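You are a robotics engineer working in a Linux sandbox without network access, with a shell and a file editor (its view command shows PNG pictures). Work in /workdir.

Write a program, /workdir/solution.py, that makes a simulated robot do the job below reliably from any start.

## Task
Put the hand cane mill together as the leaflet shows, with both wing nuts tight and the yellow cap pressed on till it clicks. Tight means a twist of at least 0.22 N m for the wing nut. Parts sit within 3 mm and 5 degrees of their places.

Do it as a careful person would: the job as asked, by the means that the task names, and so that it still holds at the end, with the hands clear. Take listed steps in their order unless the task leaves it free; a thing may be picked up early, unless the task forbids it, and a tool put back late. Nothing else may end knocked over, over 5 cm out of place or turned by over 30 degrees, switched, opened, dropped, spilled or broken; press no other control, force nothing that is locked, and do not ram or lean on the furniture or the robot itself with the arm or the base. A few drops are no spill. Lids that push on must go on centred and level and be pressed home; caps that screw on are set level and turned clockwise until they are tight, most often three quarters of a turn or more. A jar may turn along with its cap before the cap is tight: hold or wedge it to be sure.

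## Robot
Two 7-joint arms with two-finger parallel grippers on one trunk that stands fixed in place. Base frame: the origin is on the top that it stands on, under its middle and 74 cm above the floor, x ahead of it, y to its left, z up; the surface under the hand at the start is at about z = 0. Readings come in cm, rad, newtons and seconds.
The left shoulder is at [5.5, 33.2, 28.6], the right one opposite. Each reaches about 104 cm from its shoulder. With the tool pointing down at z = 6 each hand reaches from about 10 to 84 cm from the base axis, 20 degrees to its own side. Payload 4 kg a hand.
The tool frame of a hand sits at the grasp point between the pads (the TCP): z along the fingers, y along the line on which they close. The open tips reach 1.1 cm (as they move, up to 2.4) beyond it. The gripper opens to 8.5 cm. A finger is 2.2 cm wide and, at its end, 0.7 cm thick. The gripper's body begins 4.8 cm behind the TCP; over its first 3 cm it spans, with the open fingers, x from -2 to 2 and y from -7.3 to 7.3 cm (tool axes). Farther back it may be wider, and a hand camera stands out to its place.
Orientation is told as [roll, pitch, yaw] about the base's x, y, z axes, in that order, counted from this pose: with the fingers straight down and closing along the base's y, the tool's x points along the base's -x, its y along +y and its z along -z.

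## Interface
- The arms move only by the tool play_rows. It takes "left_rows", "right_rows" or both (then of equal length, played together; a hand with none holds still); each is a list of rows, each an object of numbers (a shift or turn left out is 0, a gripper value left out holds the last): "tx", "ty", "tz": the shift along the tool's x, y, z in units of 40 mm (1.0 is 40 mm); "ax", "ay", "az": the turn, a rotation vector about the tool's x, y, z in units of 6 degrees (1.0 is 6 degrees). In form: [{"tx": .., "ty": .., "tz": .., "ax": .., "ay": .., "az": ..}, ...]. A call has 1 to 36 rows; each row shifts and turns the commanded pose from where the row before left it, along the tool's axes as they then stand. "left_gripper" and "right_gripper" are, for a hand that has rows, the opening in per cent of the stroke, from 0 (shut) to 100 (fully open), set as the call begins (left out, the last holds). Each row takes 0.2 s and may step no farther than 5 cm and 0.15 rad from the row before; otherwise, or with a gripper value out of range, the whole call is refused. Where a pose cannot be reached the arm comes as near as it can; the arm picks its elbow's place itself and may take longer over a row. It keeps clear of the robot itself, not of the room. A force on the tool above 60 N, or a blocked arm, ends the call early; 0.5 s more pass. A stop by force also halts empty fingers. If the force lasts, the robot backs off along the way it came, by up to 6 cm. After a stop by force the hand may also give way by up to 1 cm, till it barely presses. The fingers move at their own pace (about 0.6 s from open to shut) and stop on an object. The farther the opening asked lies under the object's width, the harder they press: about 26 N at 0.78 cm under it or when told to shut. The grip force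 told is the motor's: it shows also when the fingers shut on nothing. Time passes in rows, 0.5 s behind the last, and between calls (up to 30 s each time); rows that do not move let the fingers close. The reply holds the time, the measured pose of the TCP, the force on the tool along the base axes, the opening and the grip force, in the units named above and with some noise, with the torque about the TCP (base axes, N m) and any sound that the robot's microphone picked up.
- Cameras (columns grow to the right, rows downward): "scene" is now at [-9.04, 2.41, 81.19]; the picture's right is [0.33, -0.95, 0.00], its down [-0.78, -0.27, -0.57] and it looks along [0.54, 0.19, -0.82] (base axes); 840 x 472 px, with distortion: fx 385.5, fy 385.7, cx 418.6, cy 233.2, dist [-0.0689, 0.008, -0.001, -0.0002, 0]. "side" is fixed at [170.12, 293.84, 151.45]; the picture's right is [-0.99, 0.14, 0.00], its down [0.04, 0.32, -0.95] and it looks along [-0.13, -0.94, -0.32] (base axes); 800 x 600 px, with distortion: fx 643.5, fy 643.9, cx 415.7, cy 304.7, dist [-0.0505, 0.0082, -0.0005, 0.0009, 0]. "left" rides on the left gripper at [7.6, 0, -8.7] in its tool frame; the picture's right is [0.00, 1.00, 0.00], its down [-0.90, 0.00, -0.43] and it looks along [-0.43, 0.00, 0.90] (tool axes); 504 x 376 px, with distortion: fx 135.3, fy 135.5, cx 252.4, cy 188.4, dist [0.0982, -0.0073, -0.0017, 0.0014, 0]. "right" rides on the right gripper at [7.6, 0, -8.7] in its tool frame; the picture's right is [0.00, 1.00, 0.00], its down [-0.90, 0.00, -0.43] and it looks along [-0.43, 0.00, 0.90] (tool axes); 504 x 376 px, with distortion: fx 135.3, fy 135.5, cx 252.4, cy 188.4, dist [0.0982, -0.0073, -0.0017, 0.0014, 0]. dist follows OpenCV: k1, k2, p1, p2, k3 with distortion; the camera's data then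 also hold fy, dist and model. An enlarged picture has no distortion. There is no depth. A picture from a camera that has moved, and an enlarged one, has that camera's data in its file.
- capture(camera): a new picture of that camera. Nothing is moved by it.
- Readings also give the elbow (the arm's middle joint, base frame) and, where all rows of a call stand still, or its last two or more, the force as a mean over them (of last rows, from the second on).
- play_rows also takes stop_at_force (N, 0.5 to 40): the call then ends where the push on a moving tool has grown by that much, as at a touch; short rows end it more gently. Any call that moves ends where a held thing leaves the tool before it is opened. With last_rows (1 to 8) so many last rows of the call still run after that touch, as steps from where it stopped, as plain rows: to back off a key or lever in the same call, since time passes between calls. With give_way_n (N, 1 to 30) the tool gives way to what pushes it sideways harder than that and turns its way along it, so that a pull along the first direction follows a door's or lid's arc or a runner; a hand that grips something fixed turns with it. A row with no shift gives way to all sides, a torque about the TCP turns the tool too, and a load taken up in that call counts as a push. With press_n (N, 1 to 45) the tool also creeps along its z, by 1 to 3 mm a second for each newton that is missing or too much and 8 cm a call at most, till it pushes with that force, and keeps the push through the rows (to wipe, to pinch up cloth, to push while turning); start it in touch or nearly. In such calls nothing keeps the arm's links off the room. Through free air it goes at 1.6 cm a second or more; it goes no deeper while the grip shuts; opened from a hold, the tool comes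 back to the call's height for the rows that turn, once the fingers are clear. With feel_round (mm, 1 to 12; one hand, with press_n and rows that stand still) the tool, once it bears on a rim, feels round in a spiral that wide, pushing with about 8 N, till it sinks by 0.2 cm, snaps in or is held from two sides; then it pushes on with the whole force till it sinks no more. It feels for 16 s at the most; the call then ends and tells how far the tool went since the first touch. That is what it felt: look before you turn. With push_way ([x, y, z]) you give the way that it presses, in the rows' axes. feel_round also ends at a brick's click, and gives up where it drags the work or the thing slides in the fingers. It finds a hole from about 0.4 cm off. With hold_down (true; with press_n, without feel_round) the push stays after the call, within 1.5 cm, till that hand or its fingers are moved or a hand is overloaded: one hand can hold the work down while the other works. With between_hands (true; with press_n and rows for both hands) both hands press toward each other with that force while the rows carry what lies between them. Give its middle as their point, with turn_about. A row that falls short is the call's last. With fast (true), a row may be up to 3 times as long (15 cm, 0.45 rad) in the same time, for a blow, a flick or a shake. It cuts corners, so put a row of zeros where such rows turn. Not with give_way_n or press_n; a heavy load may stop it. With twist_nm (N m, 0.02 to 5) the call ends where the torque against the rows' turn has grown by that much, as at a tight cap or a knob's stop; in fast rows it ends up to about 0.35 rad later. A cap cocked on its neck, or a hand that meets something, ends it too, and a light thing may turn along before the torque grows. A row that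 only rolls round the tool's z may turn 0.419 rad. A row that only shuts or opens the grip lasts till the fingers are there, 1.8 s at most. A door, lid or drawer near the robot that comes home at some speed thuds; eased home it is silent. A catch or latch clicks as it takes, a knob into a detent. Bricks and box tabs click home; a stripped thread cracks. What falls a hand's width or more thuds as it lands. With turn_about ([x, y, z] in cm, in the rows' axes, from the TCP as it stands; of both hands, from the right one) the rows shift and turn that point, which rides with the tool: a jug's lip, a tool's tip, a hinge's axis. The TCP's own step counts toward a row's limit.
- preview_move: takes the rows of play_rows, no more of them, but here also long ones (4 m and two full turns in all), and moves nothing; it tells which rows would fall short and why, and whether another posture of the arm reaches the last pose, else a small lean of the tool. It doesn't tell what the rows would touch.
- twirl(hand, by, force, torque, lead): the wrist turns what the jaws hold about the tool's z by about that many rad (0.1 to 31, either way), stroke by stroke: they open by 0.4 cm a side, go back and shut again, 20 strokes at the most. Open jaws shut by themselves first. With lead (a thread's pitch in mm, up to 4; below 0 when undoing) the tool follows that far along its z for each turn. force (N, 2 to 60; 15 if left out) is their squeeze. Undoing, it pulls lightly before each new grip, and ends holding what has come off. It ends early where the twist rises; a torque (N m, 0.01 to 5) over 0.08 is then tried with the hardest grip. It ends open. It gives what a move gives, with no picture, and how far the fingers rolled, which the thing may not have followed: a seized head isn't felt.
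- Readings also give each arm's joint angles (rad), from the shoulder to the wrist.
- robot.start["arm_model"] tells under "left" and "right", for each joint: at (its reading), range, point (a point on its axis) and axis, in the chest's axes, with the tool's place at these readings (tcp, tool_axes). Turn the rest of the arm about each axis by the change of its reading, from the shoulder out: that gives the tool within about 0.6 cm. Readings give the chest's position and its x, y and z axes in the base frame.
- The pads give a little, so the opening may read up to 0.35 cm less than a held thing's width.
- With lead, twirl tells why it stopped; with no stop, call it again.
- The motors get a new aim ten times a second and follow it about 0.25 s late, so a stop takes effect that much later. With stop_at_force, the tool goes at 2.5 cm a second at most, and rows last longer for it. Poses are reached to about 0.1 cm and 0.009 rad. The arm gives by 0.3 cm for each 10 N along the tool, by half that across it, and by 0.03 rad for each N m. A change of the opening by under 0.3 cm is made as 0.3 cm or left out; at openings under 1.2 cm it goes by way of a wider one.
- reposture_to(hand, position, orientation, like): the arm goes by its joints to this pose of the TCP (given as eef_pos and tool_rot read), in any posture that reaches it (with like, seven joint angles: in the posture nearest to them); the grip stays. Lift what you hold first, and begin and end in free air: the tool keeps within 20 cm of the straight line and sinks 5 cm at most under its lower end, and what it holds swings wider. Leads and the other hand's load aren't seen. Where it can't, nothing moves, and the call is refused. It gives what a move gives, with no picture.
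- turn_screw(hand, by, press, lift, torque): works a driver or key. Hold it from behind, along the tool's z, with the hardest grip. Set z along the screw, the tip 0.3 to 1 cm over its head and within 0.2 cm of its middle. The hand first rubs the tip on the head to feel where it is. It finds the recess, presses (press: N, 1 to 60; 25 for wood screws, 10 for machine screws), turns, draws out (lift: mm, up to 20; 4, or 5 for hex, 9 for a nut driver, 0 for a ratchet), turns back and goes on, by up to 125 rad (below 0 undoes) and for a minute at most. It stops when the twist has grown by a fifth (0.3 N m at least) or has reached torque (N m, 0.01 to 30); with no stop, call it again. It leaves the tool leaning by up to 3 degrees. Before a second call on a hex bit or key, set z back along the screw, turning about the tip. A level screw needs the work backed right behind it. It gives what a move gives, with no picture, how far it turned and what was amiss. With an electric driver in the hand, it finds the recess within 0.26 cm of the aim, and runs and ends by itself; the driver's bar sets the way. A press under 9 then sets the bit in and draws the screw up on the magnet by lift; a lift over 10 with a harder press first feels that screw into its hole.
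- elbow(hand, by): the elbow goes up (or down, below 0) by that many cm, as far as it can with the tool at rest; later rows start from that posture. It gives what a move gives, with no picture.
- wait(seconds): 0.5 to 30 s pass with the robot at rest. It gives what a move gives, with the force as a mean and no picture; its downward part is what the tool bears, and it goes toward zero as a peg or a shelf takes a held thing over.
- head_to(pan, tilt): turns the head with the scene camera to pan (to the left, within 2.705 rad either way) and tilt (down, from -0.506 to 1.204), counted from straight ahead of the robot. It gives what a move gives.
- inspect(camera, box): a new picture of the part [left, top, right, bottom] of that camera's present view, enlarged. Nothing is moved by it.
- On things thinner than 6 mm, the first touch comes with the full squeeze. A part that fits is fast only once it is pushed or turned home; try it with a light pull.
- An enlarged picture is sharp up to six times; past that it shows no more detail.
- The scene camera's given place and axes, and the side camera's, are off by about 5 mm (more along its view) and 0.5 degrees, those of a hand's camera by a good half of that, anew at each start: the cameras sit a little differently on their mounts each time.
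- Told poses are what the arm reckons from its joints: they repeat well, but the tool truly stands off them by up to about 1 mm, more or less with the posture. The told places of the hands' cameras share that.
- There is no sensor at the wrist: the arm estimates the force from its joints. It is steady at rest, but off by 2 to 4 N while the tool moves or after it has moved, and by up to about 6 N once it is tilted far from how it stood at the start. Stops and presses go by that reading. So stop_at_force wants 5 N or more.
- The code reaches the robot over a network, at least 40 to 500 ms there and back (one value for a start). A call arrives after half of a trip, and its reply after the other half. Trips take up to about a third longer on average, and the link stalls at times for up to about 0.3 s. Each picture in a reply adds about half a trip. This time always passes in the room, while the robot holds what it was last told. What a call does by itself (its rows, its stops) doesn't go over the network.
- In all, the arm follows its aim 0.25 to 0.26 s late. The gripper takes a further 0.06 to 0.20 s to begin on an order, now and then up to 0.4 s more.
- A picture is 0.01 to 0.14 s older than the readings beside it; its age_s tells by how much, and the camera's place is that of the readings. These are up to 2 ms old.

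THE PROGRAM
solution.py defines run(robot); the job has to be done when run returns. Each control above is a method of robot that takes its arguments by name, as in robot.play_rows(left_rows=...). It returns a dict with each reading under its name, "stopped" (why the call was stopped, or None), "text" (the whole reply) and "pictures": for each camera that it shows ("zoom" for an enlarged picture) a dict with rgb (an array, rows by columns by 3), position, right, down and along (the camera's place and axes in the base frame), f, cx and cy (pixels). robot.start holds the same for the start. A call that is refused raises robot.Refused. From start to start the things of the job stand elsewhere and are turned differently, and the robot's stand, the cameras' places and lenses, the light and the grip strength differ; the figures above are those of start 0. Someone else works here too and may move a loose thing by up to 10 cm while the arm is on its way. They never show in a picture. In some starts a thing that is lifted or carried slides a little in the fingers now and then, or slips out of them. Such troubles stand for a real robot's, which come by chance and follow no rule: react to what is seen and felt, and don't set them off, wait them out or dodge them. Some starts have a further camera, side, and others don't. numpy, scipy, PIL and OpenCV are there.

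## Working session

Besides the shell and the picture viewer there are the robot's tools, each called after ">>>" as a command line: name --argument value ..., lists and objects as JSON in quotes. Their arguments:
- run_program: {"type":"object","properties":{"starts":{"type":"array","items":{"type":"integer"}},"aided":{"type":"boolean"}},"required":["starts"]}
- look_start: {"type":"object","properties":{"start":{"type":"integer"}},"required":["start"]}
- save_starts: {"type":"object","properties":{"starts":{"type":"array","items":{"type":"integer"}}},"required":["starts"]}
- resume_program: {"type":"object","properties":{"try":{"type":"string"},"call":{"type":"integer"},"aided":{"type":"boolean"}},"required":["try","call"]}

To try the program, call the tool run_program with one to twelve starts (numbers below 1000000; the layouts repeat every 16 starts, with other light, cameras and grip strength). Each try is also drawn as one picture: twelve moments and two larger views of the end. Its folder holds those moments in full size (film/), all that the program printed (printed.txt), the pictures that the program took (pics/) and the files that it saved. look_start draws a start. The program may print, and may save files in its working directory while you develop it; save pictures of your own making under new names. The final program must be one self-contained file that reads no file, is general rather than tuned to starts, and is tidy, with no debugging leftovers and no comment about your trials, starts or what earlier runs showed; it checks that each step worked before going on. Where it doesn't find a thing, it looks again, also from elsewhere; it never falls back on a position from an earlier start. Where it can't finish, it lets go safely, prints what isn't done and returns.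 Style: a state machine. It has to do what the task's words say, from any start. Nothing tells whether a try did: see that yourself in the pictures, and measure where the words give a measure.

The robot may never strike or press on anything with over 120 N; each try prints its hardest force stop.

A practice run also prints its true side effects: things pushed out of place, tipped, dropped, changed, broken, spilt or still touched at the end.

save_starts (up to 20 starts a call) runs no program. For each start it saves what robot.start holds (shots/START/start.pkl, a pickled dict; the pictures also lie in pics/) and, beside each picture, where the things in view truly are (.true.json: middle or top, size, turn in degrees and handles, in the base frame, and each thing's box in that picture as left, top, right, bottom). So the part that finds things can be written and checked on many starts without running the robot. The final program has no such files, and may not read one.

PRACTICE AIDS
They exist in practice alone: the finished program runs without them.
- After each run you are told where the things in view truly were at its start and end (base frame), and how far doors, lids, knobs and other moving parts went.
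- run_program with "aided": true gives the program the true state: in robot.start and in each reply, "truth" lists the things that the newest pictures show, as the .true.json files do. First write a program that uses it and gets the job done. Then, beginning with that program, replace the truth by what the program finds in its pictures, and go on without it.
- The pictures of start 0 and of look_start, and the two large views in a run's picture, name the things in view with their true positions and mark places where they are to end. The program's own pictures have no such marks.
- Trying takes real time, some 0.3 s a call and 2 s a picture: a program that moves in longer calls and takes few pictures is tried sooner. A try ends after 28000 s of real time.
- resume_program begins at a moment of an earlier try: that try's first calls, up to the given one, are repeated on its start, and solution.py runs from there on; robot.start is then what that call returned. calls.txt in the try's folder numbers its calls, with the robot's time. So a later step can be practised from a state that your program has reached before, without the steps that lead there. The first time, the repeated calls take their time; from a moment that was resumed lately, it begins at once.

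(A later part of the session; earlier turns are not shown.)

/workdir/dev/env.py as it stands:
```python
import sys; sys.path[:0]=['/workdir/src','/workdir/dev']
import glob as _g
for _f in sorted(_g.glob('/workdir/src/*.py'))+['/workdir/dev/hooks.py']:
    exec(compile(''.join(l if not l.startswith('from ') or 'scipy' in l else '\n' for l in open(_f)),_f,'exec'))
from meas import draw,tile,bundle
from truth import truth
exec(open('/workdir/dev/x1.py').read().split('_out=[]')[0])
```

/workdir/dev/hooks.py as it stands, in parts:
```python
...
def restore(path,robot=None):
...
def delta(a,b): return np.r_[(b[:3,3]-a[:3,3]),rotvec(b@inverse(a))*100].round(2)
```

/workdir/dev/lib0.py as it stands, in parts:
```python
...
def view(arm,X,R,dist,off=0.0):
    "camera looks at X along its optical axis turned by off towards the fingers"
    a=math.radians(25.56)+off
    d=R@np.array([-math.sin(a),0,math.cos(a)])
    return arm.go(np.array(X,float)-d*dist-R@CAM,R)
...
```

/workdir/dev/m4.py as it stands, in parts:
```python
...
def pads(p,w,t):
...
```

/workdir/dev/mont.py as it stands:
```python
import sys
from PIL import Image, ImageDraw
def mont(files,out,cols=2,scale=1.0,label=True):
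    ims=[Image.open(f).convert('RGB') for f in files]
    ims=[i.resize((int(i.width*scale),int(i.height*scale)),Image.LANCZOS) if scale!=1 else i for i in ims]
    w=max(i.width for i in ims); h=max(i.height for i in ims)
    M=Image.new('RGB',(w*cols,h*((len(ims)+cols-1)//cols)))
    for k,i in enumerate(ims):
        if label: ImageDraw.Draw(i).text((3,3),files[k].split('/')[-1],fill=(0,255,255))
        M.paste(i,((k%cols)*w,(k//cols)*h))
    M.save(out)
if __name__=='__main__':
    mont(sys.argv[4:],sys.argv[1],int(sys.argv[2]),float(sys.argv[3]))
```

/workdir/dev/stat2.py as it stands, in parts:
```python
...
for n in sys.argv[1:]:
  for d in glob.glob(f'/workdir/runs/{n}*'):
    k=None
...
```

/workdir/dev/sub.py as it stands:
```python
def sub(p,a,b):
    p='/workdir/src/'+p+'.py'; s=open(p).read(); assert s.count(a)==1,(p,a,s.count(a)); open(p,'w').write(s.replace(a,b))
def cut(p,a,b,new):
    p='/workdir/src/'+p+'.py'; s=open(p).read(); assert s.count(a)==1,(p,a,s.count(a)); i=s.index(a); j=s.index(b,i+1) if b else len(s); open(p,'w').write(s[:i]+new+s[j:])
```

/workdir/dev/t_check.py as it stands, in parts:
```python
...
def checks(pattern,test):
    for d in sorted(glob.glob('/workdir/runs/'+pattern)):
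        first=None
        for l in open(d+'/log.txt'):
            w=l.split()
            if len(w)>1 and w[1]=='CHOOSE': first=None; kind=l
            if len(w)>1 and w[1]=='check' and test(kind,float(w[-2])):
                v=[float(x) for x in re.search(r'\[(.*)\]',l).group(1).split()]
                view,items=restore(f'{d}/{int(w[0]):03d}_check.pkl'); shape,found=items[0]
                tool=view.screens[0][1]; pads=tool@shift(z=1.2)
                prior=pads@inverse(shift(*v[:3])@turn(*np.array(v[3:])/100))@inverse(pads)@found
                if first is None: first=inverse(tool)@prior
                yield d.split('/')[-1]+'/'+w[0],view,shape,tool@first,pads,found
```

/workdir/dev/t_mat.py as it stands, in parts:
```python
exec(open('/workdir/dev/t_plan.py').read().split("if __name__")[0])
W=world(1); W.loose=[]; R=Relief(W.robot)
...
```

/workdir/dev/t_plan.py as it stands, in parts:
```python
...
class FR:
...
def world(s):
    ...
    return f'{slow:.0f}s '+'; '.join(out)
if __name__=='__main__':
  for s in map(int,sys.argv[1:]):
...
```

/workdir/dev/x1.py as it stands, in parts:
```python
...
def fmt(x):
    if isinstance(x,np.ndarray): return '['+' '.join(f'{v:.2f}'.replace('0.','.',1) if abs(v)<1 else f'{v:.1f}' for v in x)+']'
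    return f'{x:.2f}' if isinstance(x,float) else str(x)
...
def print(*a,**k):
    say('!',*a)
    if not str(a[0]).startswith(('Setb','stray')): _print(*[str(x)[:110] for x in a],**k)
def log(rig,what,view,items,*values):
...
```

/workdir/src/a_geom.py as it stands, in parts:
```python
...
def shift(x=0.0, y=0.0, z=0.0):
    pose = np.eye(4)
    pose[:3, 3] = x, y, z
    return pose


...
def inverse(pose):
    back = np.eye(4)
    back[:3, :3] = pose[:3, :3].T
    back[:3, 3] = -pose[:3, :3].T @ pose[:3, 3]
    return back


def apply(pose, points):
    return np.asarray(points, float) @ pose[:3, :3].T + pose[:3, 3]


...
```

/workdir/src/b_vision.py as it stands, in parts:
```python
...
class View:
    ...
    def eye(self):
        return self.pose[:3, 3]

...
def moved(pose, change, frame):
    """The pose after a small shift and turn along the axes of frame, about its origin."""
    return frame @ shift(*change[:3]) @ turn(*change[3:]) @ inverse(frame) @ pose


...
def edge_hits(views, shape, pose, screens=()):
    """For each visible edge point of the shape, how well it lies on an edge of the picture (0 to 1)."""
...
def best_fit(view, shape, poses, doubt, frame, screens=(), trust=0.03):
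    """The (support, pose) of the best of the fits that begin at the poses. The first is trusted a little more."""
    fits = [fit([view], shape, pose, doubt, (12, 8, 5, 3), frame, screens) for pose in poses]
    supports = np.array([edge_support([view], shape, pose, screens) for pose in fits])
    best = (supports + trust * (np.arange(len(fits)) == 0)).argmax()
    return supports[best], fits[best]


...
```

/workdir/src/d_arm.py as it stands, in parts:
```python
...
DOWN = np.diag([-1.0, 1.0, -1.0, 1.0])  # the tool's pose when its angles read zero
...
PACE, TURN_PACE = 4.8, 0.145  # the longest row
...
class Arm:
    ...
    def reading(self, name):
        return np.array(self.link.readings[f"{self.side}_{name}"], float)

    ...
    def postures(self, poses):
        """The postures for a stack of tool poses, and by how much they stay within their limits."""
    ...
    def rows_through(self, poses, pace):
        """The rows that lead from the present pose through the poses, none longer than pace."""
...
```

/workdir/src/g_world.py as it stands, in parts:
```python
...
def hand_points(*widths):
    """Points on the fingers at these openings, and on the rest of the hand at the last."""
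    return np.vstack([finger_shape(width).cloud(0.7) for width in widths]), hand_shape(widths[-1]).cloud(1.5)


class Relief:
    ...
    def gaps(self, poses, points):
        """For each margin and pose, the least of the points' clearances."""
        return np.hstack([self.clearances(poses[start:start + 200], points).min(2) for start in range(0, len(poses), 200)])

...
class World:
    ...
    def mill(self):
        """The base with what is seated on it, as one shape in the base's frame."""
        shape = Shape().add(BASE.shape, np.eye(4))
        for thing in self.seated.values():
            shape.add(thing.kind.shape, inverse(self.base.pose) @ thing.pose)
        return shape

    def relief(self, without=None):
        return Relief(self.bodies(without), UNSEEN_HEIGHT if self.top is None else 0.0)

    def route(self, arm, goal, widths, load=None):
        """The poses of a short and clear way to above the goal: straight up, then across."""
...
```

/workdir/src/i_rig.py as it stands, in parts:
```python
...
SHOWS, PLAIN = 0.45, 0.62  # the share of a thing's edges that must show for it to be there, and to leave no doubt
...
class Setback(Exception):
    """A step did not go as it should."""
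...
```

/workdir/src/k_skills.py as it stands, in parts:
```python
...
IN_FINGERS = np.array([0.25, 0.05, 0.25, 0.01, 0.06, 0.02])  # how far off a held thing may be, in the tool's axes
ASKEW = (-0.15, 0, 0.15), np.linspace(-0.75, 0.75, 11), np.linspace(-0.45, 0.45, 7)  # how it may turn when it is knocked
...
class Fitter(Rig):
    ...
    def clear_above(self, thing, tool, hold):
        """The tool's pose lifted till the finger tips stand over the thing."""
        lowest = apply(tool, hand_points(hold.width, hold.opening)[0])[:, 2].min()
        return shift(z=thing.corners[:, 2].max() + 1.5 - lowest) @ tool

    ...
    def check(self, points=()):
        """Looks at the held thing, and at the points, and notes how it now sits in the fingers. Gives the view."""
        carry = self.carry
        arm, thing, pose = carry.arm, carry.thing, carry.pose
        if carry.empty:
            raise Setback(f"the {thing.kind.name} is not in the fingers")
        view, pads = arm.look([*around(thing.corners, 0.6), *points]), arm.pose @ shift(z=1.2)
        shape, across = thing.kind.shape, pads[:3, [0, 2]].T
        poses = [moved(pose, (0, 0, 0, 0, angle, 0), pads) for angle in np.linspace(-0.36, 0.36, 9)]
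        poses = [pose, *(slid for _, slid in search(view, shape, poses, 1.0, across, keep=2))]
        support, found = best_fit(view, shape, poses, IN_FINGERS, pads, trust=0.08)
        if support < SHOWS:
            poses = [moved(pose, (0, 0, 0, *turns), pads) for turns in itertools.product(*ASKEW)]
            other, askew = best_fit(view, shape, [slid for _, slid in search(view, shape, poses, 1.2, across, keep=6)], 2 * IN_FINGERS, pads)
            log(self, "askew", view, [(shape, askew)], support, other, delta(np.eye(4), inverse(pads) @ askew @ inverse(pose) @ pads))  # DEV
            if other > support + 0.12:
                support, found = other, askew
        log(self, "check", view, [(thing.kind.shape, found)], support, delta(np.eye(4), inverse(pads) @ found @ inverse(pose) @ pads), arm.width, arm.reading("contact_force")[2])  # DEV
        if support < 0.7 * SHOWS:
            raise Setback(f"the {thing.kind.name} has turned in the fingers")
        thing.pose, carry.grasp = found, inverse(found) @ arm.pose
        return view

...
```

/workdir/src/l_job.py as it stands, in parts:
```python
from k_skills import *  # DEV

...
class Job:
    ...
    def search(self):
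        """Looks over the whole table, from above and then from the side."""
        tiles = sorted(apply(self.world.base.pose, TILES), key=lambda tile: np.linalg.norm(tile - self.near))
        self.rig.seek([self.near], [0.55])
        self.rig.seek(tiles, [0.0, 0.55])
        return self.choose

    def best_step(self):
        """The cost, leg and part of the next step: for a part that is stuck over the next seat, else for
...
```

```bash
cd /workdir && python3 dev/sum.py 043
```

```text
043_start24 calls 771 t1778.80: [137 s3] feel>-.20; [168 s5] heard: thud; [168 s5] stopped in row 8 (left hand): the held thing left ; [168 s5] left arm was stopped in row 8 (left hand): held thing left t; [269 s7] feel>-.10; [295 s8] feel>.26; [355 s11] stopped in row 24 (left hand): the arm was blocked; [355 s11] left arm was stopped in row 24 (left hand): arm was blocked ; [379 s11] stopped in row 4 (left hand): the held thing left ; [379 s11] left arm was stopped in row 4 (left hand): held thing left t; [704 s17] stopped in row 16 (left hand): the held thing left; [704 s17] left arm was stopped in row 16 (left hand): held thing left ; [771 s17] The mill is put together.
043_start27 calls 684 t1561.80: [118 s3] feel>-.05; [255 s8] feel>-.10; [256 s8] bush has turned in fingers; [453 s12] wing nut lies another way; [459 s12] stopped in row 2 (left hand): the held thing left ; [459 s12] wing nut is not in fingers; [653 s16] feel>.03; [684 s17] sits 0.93 [-.03 -.05 .34; [684 s17] The mill is put together.
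043_start28 calls 684 t1717.60: [222 s7] feel>-.18; [256 s9] heard: thud; [256 s9] stopped in row 4 (right hand): the held thing left; [256 s9] right arm was stopped in row 4 (right hand): held thing left; [326 s11] stopped in row 2 (left hand): the held thing left ; [326 s11] wing nut is not in fingers; [602 s14] feel>1.7; [684 s17] The mill is put together.
043_start29 calls 359 t878.10: [71 s0] plate is not where it was; [234 s7] feel>.02; [258 s8] feel>-.15; [259 s8] bush has turned in fingers; [311 s10] stopped in row 35 (left hand): the force on the to; [311 s10] left arm was stopped in row 35 (left hand): force on tool pa; [315 s10] stopped in row 32 (left hand): the force on the to; [315 s10] left arm was stopped in row 32 (left hand): force on tool pa; [319 s10] stopped in row 34 (left hand): the force on the to; [319 s10] left arm was stopped in row 34 (left hand): force on tool pa; [323 s10] stopped in row 28 (left hand): the force on the to; [323 s10] left arm was stopped in row 28 (left hand): force on tool pa; [324 s10] stopped in row 3 (left hand): the held thing left ; [324 s10] left arm was stopped in row 3 (left hand): held thing left t; [328 s10] stopped in row 27 (left hand): the force on the to; [328 s10] left arm was stopped in row 27 (left hand): force on tool pa; [332 s10] stopped in row 34 (left hand): the force on the to; [332 s10] left arm was stopped in row 34 (left hand): force on tool pa; [336 s10] stopped in row 33 (left hand): the force on the to; [336 s10] left arm was stopped in row 33 (left hand): force on tool pa; [340 s10] stopped in row 34 (left hand): the arm was blocked; [340 s10] left arm was stopped in row 34 (left hand): a
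043_start30 calls 196 t483.80: [55 s0] bush is not where it was; [123 s3] feel>-.05; [126 s3] feel>1.2; [133 s3] feel>1.8; [143 s3] feel>.52; [154 s3] feel>1.4; [165 s3] feel>1.6; [176 s3] feel>.60; [179 s3] cane guide does not go in; [181 s3] heard: thud; [181 s3] stopped in row 13 (left hand): the held thing left; [181 s3] left arm was stopped in row 13 (left hand): held thing left ; [187 s3] cane guide cannot be taken as it seems to lie; [193 s3] cane guide cannot be taken as it seems to lie; [196 s3] cane guide cannot be taken as it seems to lie; [196 s3] Not fitted: cane guide, long roller, short roller, short rol
043_start31 calls 628 t1617.60: [114 s3] feel>-.09; [212 s8] stopped in row 2 (left hand): the held thing left ; [212 s8] bush is not in fingers; [324 s11] stopped in row 6 (left hand): the held thing left ; [324 s11] left arm was stopped in row 6 (left hand): held thing left t; [613 s17] feel>.18; [628 s17] The mill is put together.
043_start32 calls 682 t1637.20: [78 s0] wing nut lies another way; [159 s3] feel>-.09; [441 s12] stopped in row 1 (left hand): the held thing left ; [441 s12] wing nut is not in fingers; [480 s12] feel>.83; [613 s16] crank lies another way; [682 s17] The mill is put together.
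043_start35 calls 763 t1749.40: [129 s2] feel>.14; [149 s3] feel>-.07; [152 s3] feel>1.4; [162 s3] feel>.82; [165 s3] feel>.84; [175 s3] feel>-.09; [178 s3] feel>1.3; [189 s3] feel>1.6; [200 s3] feel>.66; [208 s3] feel>.44; [212 s3] feel>1.4; [215 s3] cane guide does not go in; [248 s3] feel>.04; [325 s7] feel>-.10; [349 s8] feel>-.08; [350 s8] bush has turned in fingers; [561 s12] heard: thud; [561 s12] stopped in row 12 (left hand): the held thing left; [561 s12] left arm was stopped in row 12 (left hand): held thing left ; [648 s13] twisted; [717 s16] feel>.05; [763 s17] The mill is put together.
```

```bash
cd /workdir && sed -n '/^11[0-9] CHOOSE\|^10[0-9] CHOOSE 3/,$p' runs/043_start30/log.txt | cut -c1-170 | head -42; echo ...; tail -22 runs/043_start30/log.txt | cut -c1-200
```

```text
110 CHOOSE 3 cane guide 0.54 ('cane guide', '[41.5 40.1 4.5]', 'left', False, 20, 0, None) 268.50
113 sight 0.95 [.01 .06 -.00 .00 -.00 1.7]
114 down [.05 .02 .06 -.03 -.20 -.72]
117 check 0.97 [-.10 -.01 .11 -.05 -.21 .03] 2.21 -1.60
120 check 0.96 [.00 -.01 .03 .00 .30 -.40] 2.21 1.00
120 aim 0.88 [.01 .07 -.05 .00 .00 .20]
121 line 1 [-.04 -.01 .03 -.39 .11 -.29]
122 lower True 1.35
123 feel it sank and bears again, or is held from two  [-.05 .08 -.05 -.29 .58 1.1]
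124 check 0.93 [-.48 .01 -1.2 -.01 1.2 -.28] 2.21 2.90
125 lower True 1.26
126 feel None [-.11 -.03 1.2 -1.3 .68 1.8]
127 check 0.96 [-.01 -.00 -.05 .21 -.44 .07] 2.21 6.70
128 lower True 1.29
130 check 0.89 [-.16 .00 -.47 -.07 1.1 -.20] 2.21 1.10
130 aim 0.89 [.01 .07 -.05 .00 -.00 -.01]
131 line 1 [-.01 -.00 .03 -.36 .50 .71]
132 lower True 1.83
133 feel None [-.11 .07 1.8 -.57 .04 1.2]
134 check 0.96 [.15 -.03 .41 .57 .62 1.4] 2.21 8.60
135 lower True 1.36
137 check 0.88 [.35 .00 .78 -.19 2.2 -.18] 2.21 -0.70
137 aim 0.89 [.01 .08 -.03 .00 -.00 .06]
141 line 3 [-.16 -.07 .03 -1.2 3.4 .54]
142 lower True 1.60
143 feel None [-.06 -.10 .52 -.78 2.8 2.0]
144 check 0.95 [-.35 .03 -.74 .34 -.41 -.35] 2.21 9.00
145 level [.00 .00 .00 -.39 2.4 -.00] [-.04 -.00 -.01 .33 .13 -.31]
146 lower True 1.31
148 check 0.88 [-.01 -.00 -.11 -.08 .51 -.04] 2.21 -0.40
148 aim 0.90 [.02 .09 -.05 .00 -.00 .18]
152 line 3 [.01 -.23 .07 -2.6 .03 -.23]
153 lower True 1.45
154 feel None [-.00 .03 1.4 -1.7 1.1 -.27]
155 check 0.96 [.06 .01 .17 -.51 -.16 -.60] 2.21 10.70
156 level [.00 .00 .00 -1.5 1.4 -.01] [-.02 -.01 -.05 -.82 -.02 -.78]
157 lower True 1.22
159 check 0.90 [-.12 -.01 -.36 -.00 .59 .04] 2.21 -1.90
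159 aim 0.88 [.01 .07 -.06 .00 -.00 .02]
163 line 3 [.15 .00 .02 .47 -1.9 .44]
164 lower True 1.67
165 feel None [-.05 .00 1.6 .20 -2.4 2.7]
...
175 lower True 0.66
176 feel None [-.05 .01 .60 -1.8 4.0 .16]
177 check 0.91 [-.10 .04 -.13 .15 -.20 -1.0] 2.21 8.10
178 level [.00 .00 .00 -1.6 3.4 -.03] [-.05 -.05 -.03 -.89 .39 1.4]
179 lower True 0.72
! Setback: the cane guide does not go in
181 * 457.3 heard: thud
181 * 457.3 stopped in row 13 (left hand): the held thing left the tool; the commanded pose is now the measured one
! Setback: the left arm was stopped in row 13 (left hand): the held thing left the tool; the commanded pose is now the measured one
187 seek 0.00 [38.0 53.2 .00] []
187 CHOOSE 3 cane guide inf ('cane guide', '[32.7 58.9 1.1]', 'left', False, 90, 2, None) 467.40
! Setback: the cane guide cannot be taken as it seems to lie
190 review bush 169 0.80
190 review bush 160 0.79
190 review bush 178 0.81
193 seek 0.00 [32.7 58.9 .00] []
193 CHOOSE 3 cane guide inf ('cane guide', '[32.8 58.9 1.1]', 'left', False, 90, 2, None) 478.40
! Setback: the cane guide cannot be taken as it seems to lie
196 seek 0.00 [32.8 58.9 .00] []
196 CHOOSE 3 cane guide inf ('cane guide', '[32.8 58.8 1.1]', 'left', False, 90, 2, None) 483.80
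! Setback: the cane guide cannot be taken as it seems to lie
! Not fitted: cane guide, long roller, short roller, short roller, plate, bush, bush, bush, wing nut, wing nut, gear, gear, gear, crank, cap
```

```bash
cd /workdir && sed -n '/CHOOSE 10/,$p' runs/043_start29/log.txt | cut -c1-260 | head -24; tail -5 runs/043_start29/log.txt | cut -c1-260; grep -B4 -A3 "^355" runs/043_start24/log.txt | cut -c1-260
```

```text
310 CHOOSE 10 bush 3.90 ('bush', '[26.9 13.8 1.5]', 'left', False, 20, 0, None) 711.20
311 * 719.9 stopped in row 35 (left hand): the force on the tool passed its limit at 79 N (the readings are from after the stop); the commanded pose is now the measured one
! Setback: the left arm was stopped in row 35 (left hand): the force on the tool passed its limit at 79 N (the readings are from after the stop); the commanded pose is now the measured one
314 review bush 66 0.76
314 CHOOSE 10 bush 3.90 ('bush', '[26.9 13.8 1.5]', 'left', False, 20, 0, None) 727.30
315 * 735.0 stopped in row 32 (left hand): the force on the tool passed its limit at 74 N (the readings are from after the stop); the commanded pose is now the measured one
! Setback: the left arm was stopped in row 32 (left hand): the force on the tool passed its limit at 74 N (the readings are from after the stop); the commanded pose is now the measured one
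318 review bush 165 0.90
318 CHOOSE 10 bush 3.90 ('bush', '[26.9 13.8 1.5]', 'left', False, 20, 0, None) 740.50
319 * 748.6 stopped in row 34 (left hand): the force on the tool passed its limit at 88 N (the readings are from after the stop); the commanded pose is now the measured one
! Setback: the left arm was stopped in row 34 (left hand): the force on the tool passed its limit at 88 N (the readings are from after the stop); the commanded pose is now the measured one
322 review bush 158 0.92
322 CHOOSE 10 bush 3.90 ('bush', '[26.9 13.8 1.5]', 'left', False, 20, 0, None) 754.80
323 * 762.1 stopped in row 28 (left hand): the force on the tool passed its limit at 74 N (the readings are from after the stop); the commanded pose is now the measured one
! Setback: the left arm was stopped in row 28 (left hand): the force on the tool passed its limit at 74 N (the readings are from after the stop); the commanded pose is now the measured one
324 * 763.5 stopped in row 3 (left hand): the held thing left the tool; the commanded pose is now the measured one
! Setback: the left arm was stopped in row 3 (left hand): the held thing left the tool; the commanded pose is now the measured one
327 review bush 153 0.89
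327 review gear 292 0.83
327 CHOOSE 10 bush 3.90 ('bush', '[26.9 13.8 1.5]', 'left', False, 20, 0, None) 769.00
328 * 775.8 stopped in row 27 (left hand): the force on the tool passed its limit at 83 N (the readings are from after the stop); the commanded pose is now the measured one
! Setback: the left arm was stopped in row 27 (left hand): the force on the tool passed its limit at 83 N (the readings are from after the stop); the commanded pose is now the measured one
331 review bush 151 0.91
331 CHOOSE 10 bush 3.90 ('bush', '[26.9 13.8 1.5]', 'left', False, 20, 0, None) 783.10
357 CHOOSE 10 bush 3.90 ('bush', '[26.9 13.8 1.5]', 'left', False, 20, 0, None) 878.10
358 * 885.6 stopped in row 29 (left hand): the force on the tool passed its limit at 74 N (the readings are from after the stop); the commanded pose is now the measured one
! Setback: the left arm was stopped in row 29 (left hand): the force on the tool passed its limit at 74 N (the readings are from after the stop); the commanded pose is now the measured one
359 * 886.6 stopped in row 2 (left hand): the held thing left the tool; the commanded pose is now the measured one
! Not fitted: bush, wing nut, wing nut, gear, gear, gear, crank, cap
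347 CHOOSE 11 wing nut 8.43 ('wing nut', '[25.4 66.1 .73]', 'left', False, 47, 1, 0) 804.90
350 sight 0.80 [-.14 .08 .00 -.00 .00 -.72]
351 down [.03 -.00 -.00 .08 .47 .44]
354 check 0.81 [.02 .04 -.07 -.48 -.78 .03] 4.21 1.50
355 * 830.8 stopped in row 24 (left hand): the arm was blocked (upper arm on something outside); the commanded pose is now the measured one
! Setback: the left arm was stopped in row 24 (left hand): the arm was blocked (upper arm on something outside); the commanded pose is now the measured one
358 check 0.81 [.02 .00 -.04 .05 .36 -.27] 4.21 0.80
362 line 3 [-.00 .05 .02 .21 -.18 .60]
```

```bash
cd /workdir && ls runs/043_start29/film runs/043_start30/*.jpg | tr '\n' ' ' | cut -c1-1500; echo; cat runs/043_start29/calls.txt | sed -n '309,313p' | cut -c1-300; python3 dev/mont.py /tmp/m.jpg 3 0.55 runs/043_start30/120_aim.jpg runs/043_start30/124_check.jpg runs/043_start30/127_check.jpg runs/043_start30/130_aim.jpg runs/043_start30/134_check.jpg runs/043_start30/177_check.jpg
```

```text
runs/043_start30/055_other.jpg runs/043_start30/055_sight.jpg runs/043_start30/063_sight.jpg runs/043_start30/067_check.jpg runs/043_start30/070_aim.jpg runs/043_start30/070_check.jpg runs/043_start30/075_sits.jpg runs/043_start30/078_sight.jpg runs/043_start30/082_check.jpg runs/043_start30/085_aim.jpg runs/043_start30/085_check.jpg runs/043_start30/093_sits.jpg runs/043_start30/098_sight.jpg runs/043_start30/102_check.jpg runs/043_start30/105_aim.jpg runs/043_start30/105_check.jpg runs/043_start30/110_sits.jpg runs/043_start30/113_sight.jpg runs/043_start30/117_check.jpg runs/043_start30/120_aim.jpg runs/043_start30/120_check.jpg runs/043_start30/124_check.jpg runs/043_start30/127_check.jpg runs/043_start30/130_aim.jpg runs/043_start30/130_check.jpg runs/043_start30/134_check.jpg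 runs/043_start30/137_aim.jpg runs/043_start30/137_check.jpg runs/043_start30/144_check.jpg runs/043_start30/148_aim.jpg runs/043_start30/148_check.jpg runs/043_start30/155_check.jpg runs/043_start30/159_aim.jpg runs/043_start30/159_check.jpg runs/043_start30/166_check.jpg runs/043_start30/170_aim.jpg runs/043_start30/170_check.jpg runs/043_start30/177_check.jpg runs/043_start30/190_review.jpg  runs/043_start29/film: 00_0s.png 01_26s.png 02_64s.png 03_117s.png 04_152s.png 05_193s.png 06_282s.png 07_358s.png 08_450s.png 09_562s.png 10_782s.png 11_887s.png 

309 711.2 s play_rows
310 711.4 s inspect
311 719.9 s play_rows
312 726.0 s play_rows
313 727.3 s play_rows
```

View /tmp/m.jpg

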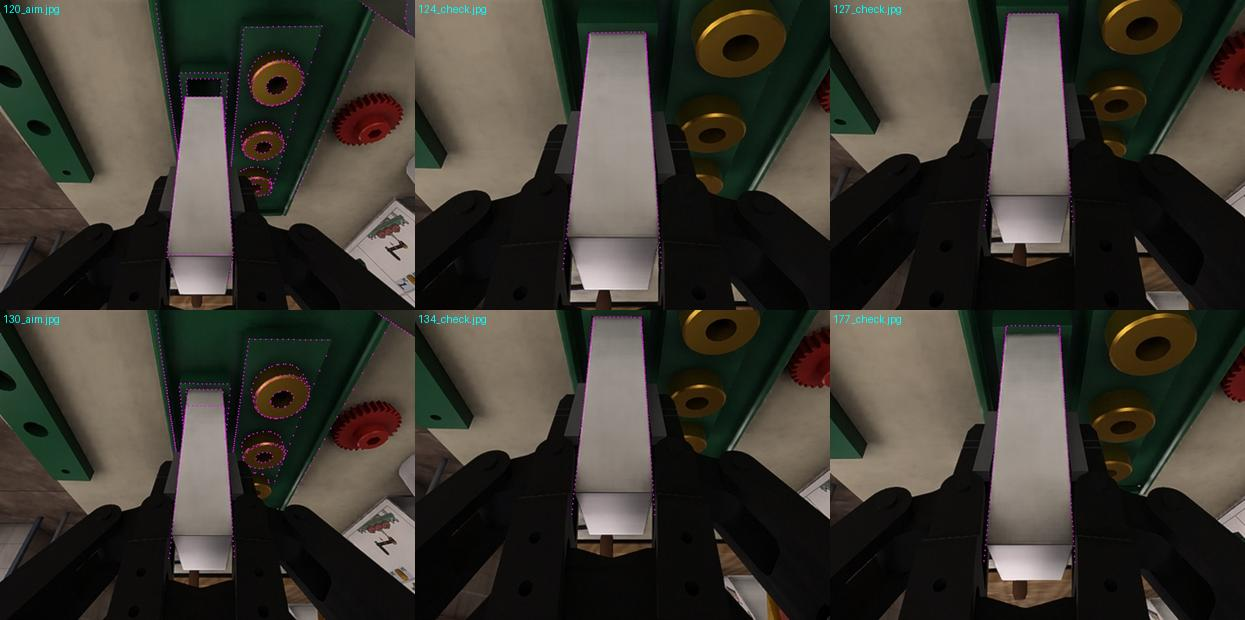

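```bash
cd /workdir && for d in runs/04[23]_start*; do echo "$(basename $d): $(sed -n '/CHOOSE 3 /,/CHOOSE 4 /p' $d/log.txt | grep -v "sight\|down\|CHOOSE 4" | head -11 | sed -E 's/^[0-9]+ //; s/CHOOSE 3 cane guide [0-9.]+ .*(left|right)., False, ([0-9]+).*/\1 \2/; s/it sank and bears again, or is held from two/sank/; s/\[([^ ]+ [^ ]+ [^ ]+) [^]]*\]/[\1]/; s/(check [0-9.]+ \[[^]]*\]) [0-9.]+ /\1 /; s/check/c/; s/lower/lo/; s/line . \[[^]]*\]//; s/aim [0-9.]+/aim/' | tr '\n' '|' | cut -c1-330)"; done
```

```text
042_start17: left 0|c 0.96 [-.02 .05 -.03] -1.40|c 0.97 [-.01 .01 .08] 0.00|aim [.07 .02 .01]||lo True -0.06|sits 0.93 [-.03 -.01 -.09]|
042_start21: left 0|c 0.97 [.05 .02 -.01] -2.20|c 0.95 [.00 .02 .05] -0.60|aim [.04 -.03 .02]||lo True 1.30|feel sank  [-.03 .05 -.05]|c 0.91 [-.03 .00 -.04] -0.80|lo True -0.01|sits 0.97 [-.04 .01 -.09]|
042_start22: left 22|c 0.82 [-.03 -.07 .01] -3.30|c 0.93 [.02 -.02 .01] -3.00|aim [-.08 .11 .03]||lo True 1.38|feel sank  [.03 -.10 -.03]|c 0.80 [-.02 .01 -.01] 0.00|lo True -0.01|sits 0.98 [-.03 -.10 -.01]|
042_start23: left 20|c 0.97 [-.10 -.01 .12] -2.90|* 322.8 stopped in row 14 (left hand): the held thing left the tool; the commanded pose is now the measured one|! Setback: the left arm was stopped in row 14 (left hand): the held thing left the tool; the commanded pose is now the measured one|seek 0.00 [39.7 49.4 .00]]|CHOOSE 3 cane guide in
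042_start25: left 0|c 0.97 [-.03 -.02 .07] -1.00|c 0.96 [.01 .01 .02] 0.70|aim [.06 -.03 -.05]||lo True -0.07|sits 0.97 [.07 .00 -.05]|
042_start26: left 0|c 0.98 [-.07 -.04 .12] -0.60|c 0.97 [.01 .02 .03] -0.80|aim [-.04 .14 -.06]||lo True -0.08|sits 0.97 [.05 -.09 -.07]|
043_start24: left 20|c 0.96 [-.06 .01 -.00] 0.10|c 0.96 [.01 -.00 -.00] 0.00|aim [-.01 .05 .18]||lo True 1.20|feel None [-.03 -.02 -.20]|c 0.96 [-.03 -.00 -.04] 7.90|lo True -0.18|sits 0.97 [-.07 -.06 -.24]|
043_start27: left 22|c 0.80 [-.11 .01 .10] -1.90|c 0.93 [.06 -.01 -.03] -0.40|aim [-.06 .03 .01]||lo True 1.37|feel sank  [-.07 .02 -.05]|c 0.73 [-.01 .01 -.01] 0.50|lo True -0.04|sits 0.98 [-.07 -.01 -.03]|
043_start28: left 20|c 0.95 [-.10 -.04 .09] -2.60|c 0.97 [.02 -.00 .03] 0.40|aim [-.03 .03 .03]||lo False -0.12|sits 0.97 [.06 .05 -.09]|
043_start29: left 0|c 0.97 [-.02 -.00 .00] -3.50|elbow 9.4 [16.69 21.   67.51] [ 0.88  0.38  0.58  2.02 -0.29  0.82 -1.71]|c 0.98 [.02 .04 .01] 0.40|aim [.01 .03 .08]||lo True -0.11|sits 0.97 [.03 -.06 -.16]|
043_start30: left 20|c 0.97 [-.10 -.01 .11] -1.60|c 0.96 [.00 -.01 .03] 1.00|aim [.01 .07 -.05]||lo True 1.35|feel sank  [-.05 .08 -.05]|c 0.93 [-.48 .01 -1.2] 2.90|lo True 1.26|feel None [-.11 -.03 1.2]|c 0.96 [-.01 -.00 -.05] 6.70|
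043_start31: left 20|c 0.96 [-.02 -.04 .01] -2.50|c 0.95 [-.00 -.02 .01] 1.20|aim [-.06 .00 .09]||lo True 1.26|feel None [.03 .03 -.09]|c 0.92 [-.29 .03 -.80] 5.40|lo True 0.76|c 0.96 [.28 -.01 .78] -7.20|aim [-.05 .01 .06]|
043_start32: left 0|c 0.97 [-.01 -.07 .02] -0.30|elbow 4.4 [21.09 23.1  66.61] [ 0.61  0.44  0.48  1.91 -0.28  0.86 -1.56]|c 0.97 [-.03 .01 .09] 2.10|aim [.03 .01 .02]||lo True 1.19|feel sank  [-.01 -.06 -.09]|c 0.88 [-.03 -.00 -.06] 2.10|level [.00 .00 .00] [-.00 .02 -.03 .56 -.34 -.01]|lo True -0.08|
043_start35: left 20|c 0.97 [.00 .07 -.03] -0.10|c 0.97 [-.01 -.01 .03] -0.10|aim [.00 .03 .05]||lo True 1.34|feel sank  [-.03 .01 -.07]|c 0.96 [-.50 .00 -1.3] 1.70|lo True 1.36|feel None [.06 .02 1.4]|c 0.96 [-.00 -.01 -.04] 9.40|
```

```bash
cd /workdir && sed -n 1,32p dev/hooks.py | cut -c1-170; cat > dev/t_check2.py <<'E'
# t_check2.py runs : checks after a feel or wiggle, with and without the mill as a screen
exec(open('/workdir/dev/t_plan.py').read().split("if __name__")[0])
for d in sorted(f for n in sys.argv[1:] for f in glob.glob(f'/workdir/runs/{n}*')):
    prev=None; last=''; jobf=None
    for l in open(d+'/log.txt'):
        w=l.split()
        if len(w)<2 or not w[0].isdigit(): continue
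        if w[1]=='CHOOSE': jobf=f'{d}/job{int(w[0]):03d}.pkl'; seat=w[2]
        if w[1]=='check':
            f=f'{d}/{int(w[0]):03d}_check.pkl'
            if last in('feel',) or (last=='wiggle' and float(w[2])<0.6):
                v0,((_,p0),)=restore(prev); view,((shape,p1),)=restore(f)
                job=restore(jobf,FR(0)); W=job.world
                pose=view.pose@inverse(v0.pose)@p0; pads=view.screens[0][1]@shift(z=1.2); out=[]
                for screens in ((),[(W.mill(),W.base.pose)]):
                    poses=[moved(pose,(0,0,0,0,a,0),pads) for a in np.linspace(-.36,.36,9)]
                    poses=[pose,*(s for _,s in search(view,shape,poses,1.0,pads[:3,[0,2]].T,keep=2,screens=screens))]
                    sup,found=best_fit(view,shape,poses,IN_FINGERS,pads,screens,trust=0.08)
                    out.append(f'{sup:.2f} n{len(edge_hits([view],shape,found,screens))} {fmt(delta(pose,found)[:3])}')
                print(d[-7:],w[0],'s'+seat,' -> '.join(out))
            prev=f
        last=w[1]
E
python3 dev/t_check2.py 043 | awk '!/s3/ || NR%2==0' | cut -c1-110 | head -50
```

```text
import pickle,io,sys,time
np.set_printoptions(precision=2,suppress=True,linewidth=200)
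def _names():
    g=globals(); return {id(v):k for k,v in g.items() if isinstance(v,(type,Kind,Shape)) or type(v).__name__=='function'}|{id(h):('H',k,i) for k,v in g.items() if isinsta
def snapshot(obj,path,robot=None):
    N=_names()
    class P(pickle.Pickler):
        def persistent_id(s,o):
            if robot is not None and o is robot: return 'ROBOT'
            if type(o).__name__=='View': return ('V',cv2.imencode('.png',o.rgb)[1],o.focal,o.middle,o.pose,o.screens)
            return N.get(id(o))
    P(open(path,'wb')).dump(obj)
def restore(path,robot=None):
    g=globals()
    class U(pickle.Unpickler):
        def persistent_load(s,k):
            if k=='ROBOT': return robot
            if isinstance(k,str): return g[k]
            if k[0]=='V': return View(dict(rgb=k[1] if k[1].ndim==3 else cv2.imdecode(k[1],1),f=k[2],cx=k[3][0],cy=k[3][1]),k[4],k[5])
            if k[0]=='E': return g['SEATS'][k[1]]
            return g[k[1]].holds[k[2]] if k[0]=='H' else g[k[1]].shape
    return U(open(path,'rb')).load()
_call=Link.call
def _counted(self,control,**kw):
    self.n=getattr(self,'n',0)+1
    r=_call(self,control,**kw)
    for l in r['text'].splitlines():
        if l.startswith('heard') or (l.startswith('stopped') and 'as much as was asked' not in l and 'torque grew' not in l and 'it sank' not in l): say(self.n,'*',r['clo
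    return r
Link.call=_counted
def delta(a,b): return np.r_[(b[:3,3]-a[:3,3]),rotvec(b@inverse(a))*100].round(2)
start24 270 s7 0.79 n139 [-.01 -.00 .06] -> 0.86 n126 [-.01 .00 .06]
start24 296 s8 0.81 n437 [.00 -.02 -.01] -> 0.84 n397 [.01 -.00 -.01]
start27 119 s3 0.73 n608 [.05 -.01 .01] -> 0.83 n516 [.02 -.01 .01]
start27 654 s16 0.71 n281 [-.00 .03 -.03] -> 0.75 n264 [-.00 .03 -.03]
start28 223 s7 0.79 n143 [.00 -.00 -.05] -> 0.83 n130 [.01 -.01 -.03]
start28 603 s14 0.85 n744 [.02 .12 .02] -> 0.85 n744 [.02 .12 .02]
start29 235 s7 0.81 n252 [.02 -.17 .10] -> 0.88 n215 [.01 -.16 .09]
start30 127 s3 0.96 n255 [.01 .01 .05] -> 0.96 n232 [.01 .01 .00]
start30 144 s3 0.95 n265 [.01 .06 .82] -> 0.87 n264 [.00 .04 -.04]
start30 166 s3 0.97 n234 [.02 -.07 -.25] -> 0.96 n224 [.01 -.07 -.25]
start31 115 s3 0.92 n191 [-.02 -.06 .85] -> 0.96 n185 [.01 -.09 -.03]
start31 614 s17 0.89 n361 [-.00 .00 .00] -> 0.89 n361 [-.00 .00 .00]
start32 160 s3 0.88 n344 [-.01 -.06 .06] -> 0.96 n293 [-.00 .03 .00]
start32 481 s12 0.81 n384 [-.01 .01 -.04] -> 0.81 n384 [-.01 .01 -.04]
start35 130 s2 0.83 n508 [.03 -.03 .05] -> 0.92 n455 [.03 -.03 .05]
start35 153 s3 0.96 n253 [.00 -.03 .03] -> 0.96 n253 [.00 -.03 .03]
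start35 166 s3 0.92 n276 [-.01 .00 -.01] -> 0.95 n242 [-.00 .00 -.00]
start35 179 s3 0.96 n253 [-.03 -.04 .01] -> 0.96 n253 [-.03 -.04 .01]
start35 201 s3 0.93 n280 [.01 .07 .20] -> 0.96 n244 [.00 .06 .00]
start35 213 s3 0.97 n251 [-.01 -.03 -.04] -> 0.97 n251 [-.01 -.04 -.04]
start35 326 s7 0.74 n166 [.02 -.02 -.12] -> 0.79 n136 [.02 -.00 -.10]
start35 718 s16 0.74 n288 [-.01 .01 -.01] -> 0.77 n269 [-.02 -.00 .00]
```

```bash
cd /workdir && python3 dev/t_check2.py 043_start27 043_start29 043_start35 | grep " s8"; python3 dev/t_check2.py 043_start30 043_start35 | grep "start30 124\|start35 150"; sed -n '/CHOOSE 8 /,/CHOOSE 9 /p' runs/043_start27/log.txt | cut -c1-130 | sed -n 5,26p; python3 dev/mont.py /tmp/m.jpg 3 0.55 runs/043_start27/256_check.jpg runs/043_start29/259_check.jpg runs/043_start29/film/10_782s.png
```

```text
start30 124 s3 0.93 n284 [.00 -.03 1.3] -> 0.97 n275 [-.00 -.03 -.01]
start35 150 s3 0.96 n288 [-.00 .01 1.4] -> 0.97 n285 [-.01 -.08 -.03]
246 check 0.91 [-.01 -.00 .03 -.08 -.30 -.15] 2.95 -1.40
246 aim 0.84 [-.06 -.05 .11 -.00 .00 .84]
250 line 3 [.09 -.02 -.01 -.11 -.33 -.30]
251 lower False 2.27
252 check 0.71 [-.01 -.00 .01 -.03 -.17 -.23] 2.95 -0.70
252 aim 0.80 [-.05 -.13 .14 -.00 -.00 .39]
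253 line 1 [-.02 .00 -.07 .26 -.46 .34]
254 lower True 1.15
255 feel it sank and bears again, or is held from two  [-.02 .26 -.10 .56 -.46 .34]
256 askew 0.24 0.29 [-1.5 -.11 -.78 14.0 18.1 2.3]
256 check 0.24 [.05 .00 -.08 -.08 1.2 .37] 2.95 0.80
! Setback: the bush has turned in the fingers
259 check 0.88 [.00 .00 -.02 -.15 .98 .20] 2.95 -1.80
260 line 1 [-.00 .04 -.01 .19 -.21 -.71]
261 lower False -0.13
264 sight 0.73 [-.02 -.02 .00 -.00 .00 -.93]
267 review bush 166 0.89
267 CHOOSE 8 bush 1.56 ('bush', '[33.0 -12.8 1.5]', 'left', False, 23, 2, None) 603.90
270 sight 0.75 [.01 .02 .00 -.00 .00 .14]
271 down [-.03 -.04 -.01 .06 -.06 -.25]
274 check 0.88 [-.08 -.00 .19 -.01 1.4 -.54] 2.95 -1.00
277 check 0.87 [.03 -.00 -.04 .06 .33 -.07] 2.95 -1.00
```

View /tmp/m.jpg

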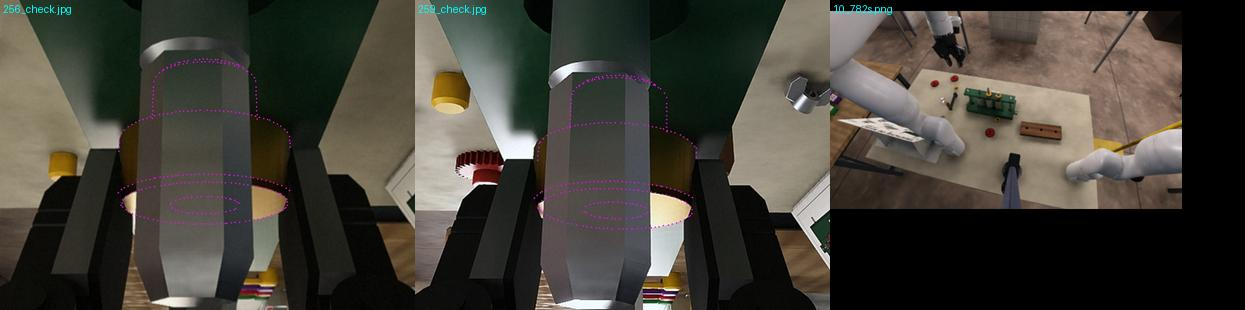

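```bash
cd /workdir && cat > /tmp/ed.py <<'E'
exec(open('/workdir/dev/sub.py').read())
cut('k_skills','        shape, across = thing.kind.shape','        thing.pose, carry.grasp = found','''        shape, across, screens = thing.kind.shape, pads[:3, [0, 2]].T, [(self.world.mill(), self.world.base.pose)]
        if len(edge_hits([view], shape, pose, screens)) < 40:
            return view
        poses = [moved(pose, (0, 0, 0, 0, angle, 0), pads) for angle in np.linspace(-0.36, 0.36, 9)]
        poses = [pose, *(slid for _, slid in search(view, shape, poses, 1.0, across, keep=2, screens=screens))]
        support, found = best_fit(view, shape, poses, IN_FINGERS, pads, screens, trust=0.08)
        if support < SHOWS:
            poses = [moved(pose, (0, 0, 0, *turns), pads) for turns in itertools.product(*ASKEW)]
            poses = [slid for _, slid in search(view, shape, poses, 1.2, across, keep=6, screens=screens)]
            other, askew = best_fit(view, shape, [found, *poses], 2 * IN_FINGERS, pads, screens)
            log(self, "askew", view, [(shape, askew)], support, other, delta(np.eye(4), inverse(pads) @ askew @ inverse(pose) @ pads))  # DEV
            if other > support + 0.12:
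                support, found = other, askew
        log(self, "check", view, [(thing.kind.shape, found)], support, delta(np.eye(4), inverse(pads) @ found @ inverse(pose) @ pads), arm.width, arm.reading("contact_force")[2])  # DEV
        if support < 0.7 * SHOWS:
            raise Setback(f"the {thing.kind.name} has turned in the fingers")
''')
E
python3 /tmp/ed.py; sed -i "s/        last=w\[1\]/        last=w[1] if w[1]!='askew' else last/" dev/t_check2.py; python3 dev/t_check2.py 043_start27 043_start29 043_start35 | grep " s8"
cat > /tmp/t.py <<'E'
exec(open('/workdir/dev/t_plan.py').read().split("if __name__")[0])
job=restore('/workdir/runs/043_start29/job310.pkl',FR(13)); W=job.world; rig=job.rig
cost,leg,th=job.best_step(); arm=leg.arm
goal=rig.clear_above(th,th.pose@leg.grasp,leg.hold)
print(fmt(arm.shoulder),fmt(W.base.middle),'from',fmt(arm.pose[:3,3]),fmt(arm.pose[:3,2]),fmt(arm.pose[:3,0]),'goal',fmt(goal[:3,3]),fmt(goal[:3,2]),fmt(goal[:3,0]),fmt(arm.postures(goal)[0]))
way=W.route(arm,goal,[4.0,4.0]); R=W.relief(); pts=np.vstack(hand_points(4.0))
print(len(way),len(arm.rows_through(way,PACE)))
for p in way[::3]+way[-3:]: print(fmt(p[:3,3]),fmt(p[:3,2]),fmt(p[:3,0]),fmt(R.gaps([p],pts)[:,0]),fmt(arm.postures(p)[0]))
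print([ (t.kind.name,fmt(t.middle)) for t in W.things if np.linalg.norm((t.middle-th.middle)[:2])<14 and t not in W.seated.values()])
E
python3 /tmp/t.py
```

```text
start27 256 s8 0.24 n481 [-.01 -.13 .03] -> 0.72 n134 [-.01 -.11 .03]
start29 259 s8 0.25 n451 [-.09 .16 -.07] -> 0.70 n136 [.00 -.07 .02]
start35 350 s8 0.31 n532 [.01 -.31 .06] -> 0.72 n191 [.05 -.29 .08]
[6.0 33.0 28.6] [35.8 20.0 2.5] from [35.3 14.3 20.7] [-.28 .17 -.95] [.81 -.48 -.33] goal [26.5 13.6 6.3] [.33 .09 -.94] [-.91 -.24 -.34] [-1.1 .46 2.5 1.2 .36 .53]
34 37
[35.3 14.3 38.9] [-.28 .17 -.95] [.81 -.48 -.33] [19.9 19.9 19.9 14.8] [-.56 .32 1.3 -.01 1.9 -.03]
[34.3 15.6 39.4] [-.25 .20 -.95] [.80 -.50 -.32] [16.7 15.7 14.8 14.7] [-.58 .28 1.3 .03 1.9 -.01]
[31.8 19.8 40.7] [-.16 .31 -.94] [.77 -.56 -.31] [19.4 18.9 17.7 16.2] [-.64 .16 1.4 .16 1.9 .04]
[30.4 23.6 41.2] [-.05 .40 -.92] [.72 -.63 -.31] [24.0 24.0 23.9 20.4] [-.70 .05 1.5 .29 1.8 .10]
[30.4 26.8 40.9] [.07 .47 -.88] [.65 -.69 -.32] [24.0 24.0 23.4 21.7] [-.75 -.02 1.7 .41 1.8 .16]
[32.0 28.5 39.8] [.20 .53 -.83] [.54 -.76 -.35] [23.1 23.1 22.1 21.0] [-.81 -.06 1.8 .54 1.7 .21]
[34.8 28.4 37.7] [.35 .54 -.77] [.39 -.83 -.40] [18.8 18.8 18.0 15.2] [-.87 -.05 1.9 .66 1.5 .27]
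[38.0 26.1 34.2] [.49 .50 -.72] [.17 -.86 -.48] [12.9 12.4 11.9 11.7] [-.92 -.00 2.0 .79 1.3 .32]
[39.8 21.8 28.7] [.59 .39 -.71] [-.12 -.82 -.56] [5.1 5.1 4.3 4.3] [-.98 .09 2.2 .91 1.1 .38]
[38.6 16.9 20.9] [.60 .25 -.76] [-.45 -.68 -.58] [-1.7 -1.7 -2.5 -4.5] [-1.0 .21 2.3 1.0 .84 .43]
[32.9 13.7 11.9] [.48 .12 -.87] [-.76 -.43 -.49] [-6.0 -6.8 -7.4 -9.8] [-1.1 .36 2.4 1.2 .56 .49]
[26.5 13.6 6.3] [.33 .09 -.94] [-.91 -.24 -.34] [2.0 1.6 1.1 .38] [-1.1 .46 2.5 1.2 .36 .53]
[29.9 13.4 8.9] [.41 .10 -.90] [-.84 -.34 -.42] [-7.9 -7.9 -8.5 -9.3] [-1.1 .41 2.5 1.2 .46 .51]
[26.5 13.6 6.3] [.33 .09 -.94] [-.91 -.24 -.34] [2.0 1.6 1.1 .38] [-1.1 .46 2.5 1.2 .36 .53]
[26.5 13.6 6.3] [.33 .09 -.94] [-.91 -.24 -.34] [2.0 1.6 1.1 .38] [-1.1 .46 2.5 1.2 .36 .53]
[('base', '[35.8 20.0 2.5]'), ('bush', '[26.9 13.8 1.5]'), ('gear', '[18.4 16.4 1.2]')]
```

```bash
cd /workdir && cat > /tmp/t.py <<'E'
exec(open('/workdir/dev/t_plan.py').read().split("if __name__")[0])
job=restore('/workdir/runs/043_start24/job347.pkl',FR(8)); W=job.world; rig=job.rig
cost,leg,th=job.best_step(); arm=leg.arm
tool=shift(z=3)@th.pose@leg.grasp; th.pose=shift(z=3)@th.pose
goal=shift(z=3)@leg.end@leg.grasp
R=rig.link.readings; R['left_eef_pos']=tool[:3,3]; R['left_tool_rot']=Rotation.from_matrix((tool@DOWN)[:3,:3]).as_euler('xyz'); R['left_joint angles']=[0]*6+[arm.postures(tool)[0][5]]
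print(fmt(arm.shoulder),fmt(W.base.middle),'leaflet',[fmt(c) for c in apply(W.leaflet.pose,[(0,-21,.5),(0,21,.5),(15,21,26.5),(15,-21,26.5)])])
way=W.route(arm,goal,[4.2,4.2],th)
for p in [tool]+way[::4]+way[-1:]+[goal]: print(fmt(p[:3,3]),fmt(p[:3,2]),fmt(arm.postures(p)[0]))
E
python3 /tmp/t.py; ls runs/043_start24/film; grep -h "blocked" runs/0[34]*/log.txt | grep -v Setback | cut -c1-110 | head
```

```text
[6.0 33.0 28.6] [41.0 25.0 2.5] leaflet ['[18.6 83.4 .50]', '[16.6 41.5 .50]', '[1.6 42.2 26.5]', '[3.7 84.1 26.5]']
[25.5 67.6 5.3] [-.07 -.73 -.68] [1.2 1.1 1.2 -.19 1.6 -.20]
[25.5 67.6 10.0] [-.07 -.73 -.68] [1.2 1.0 1.2 -.20 1.7 -.21]
[27.5 67.7 9.5] [.01 -.74 -.67] [1.2 1.1 1.2 -.27 1.7 .05]
[31.5 68.4 8.9] [.16 -.75 -.64] [1.2 1.1 1.1 -.42 1.7 .57]
[35.3 69.6 8.8] [.31 -.75 -.59] [1.3 1.1 1.1 -.56 1.7 1.1]
[38.8 71.3 9.0] [.45 -.72 -.53] [1.3 1.2 1.1 -.71 1.7 1.6]
[41.9 73.6 9.6] [.58 -.68 -.45] [1.3 1.2 1.0 -.85 1.7 2.1]
[43.3 74.9 10.0] [.65 -.65 -.41] [1.3 1.2 1.0 -.93 1.7 2.4]
[43.3 74.9 5.0] [.65 -.65 -.41] [1.3 1.3 .97 -.92 1.6 2.4]
00_0s.png
01_36s.png
02_120s.png
03_177s.png
04_296s.png
05_422s.png
06_654s.png
07_908s.png
08_1126s.png
09_1319s.png
10_1626s.png
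11_1830s.png
355 * 830.8 stopped in row 24 (left hand): the arm was blocked (upper arm on something outside); the commanded
340 * 820.5 stopped in row 34 (left hand): the arm was blocked (hand on something outside); the commanded pose
344 * 833.9 stopped in row 29 (left hand): the arm was blocked; the commanded pose is now the measured one
```

```bash
cd /workdir && cat > dev/e8.py <<'E'
def run(robot):
    s=robot.start
    print(s['text'][:200]); 
    for k in ('left_eef_pos','left_tool_rot','left_joint angles','left_elbow'): print(k,s[k])
    robot.head_to(pan=1.2,tilt=0.9); robot.capture(camera='scene')
    try: robot.capture(camera='side')
    except Exception as e: print(e)
E
cp dev/e8.py solution.py
```

```text
(no output)
```

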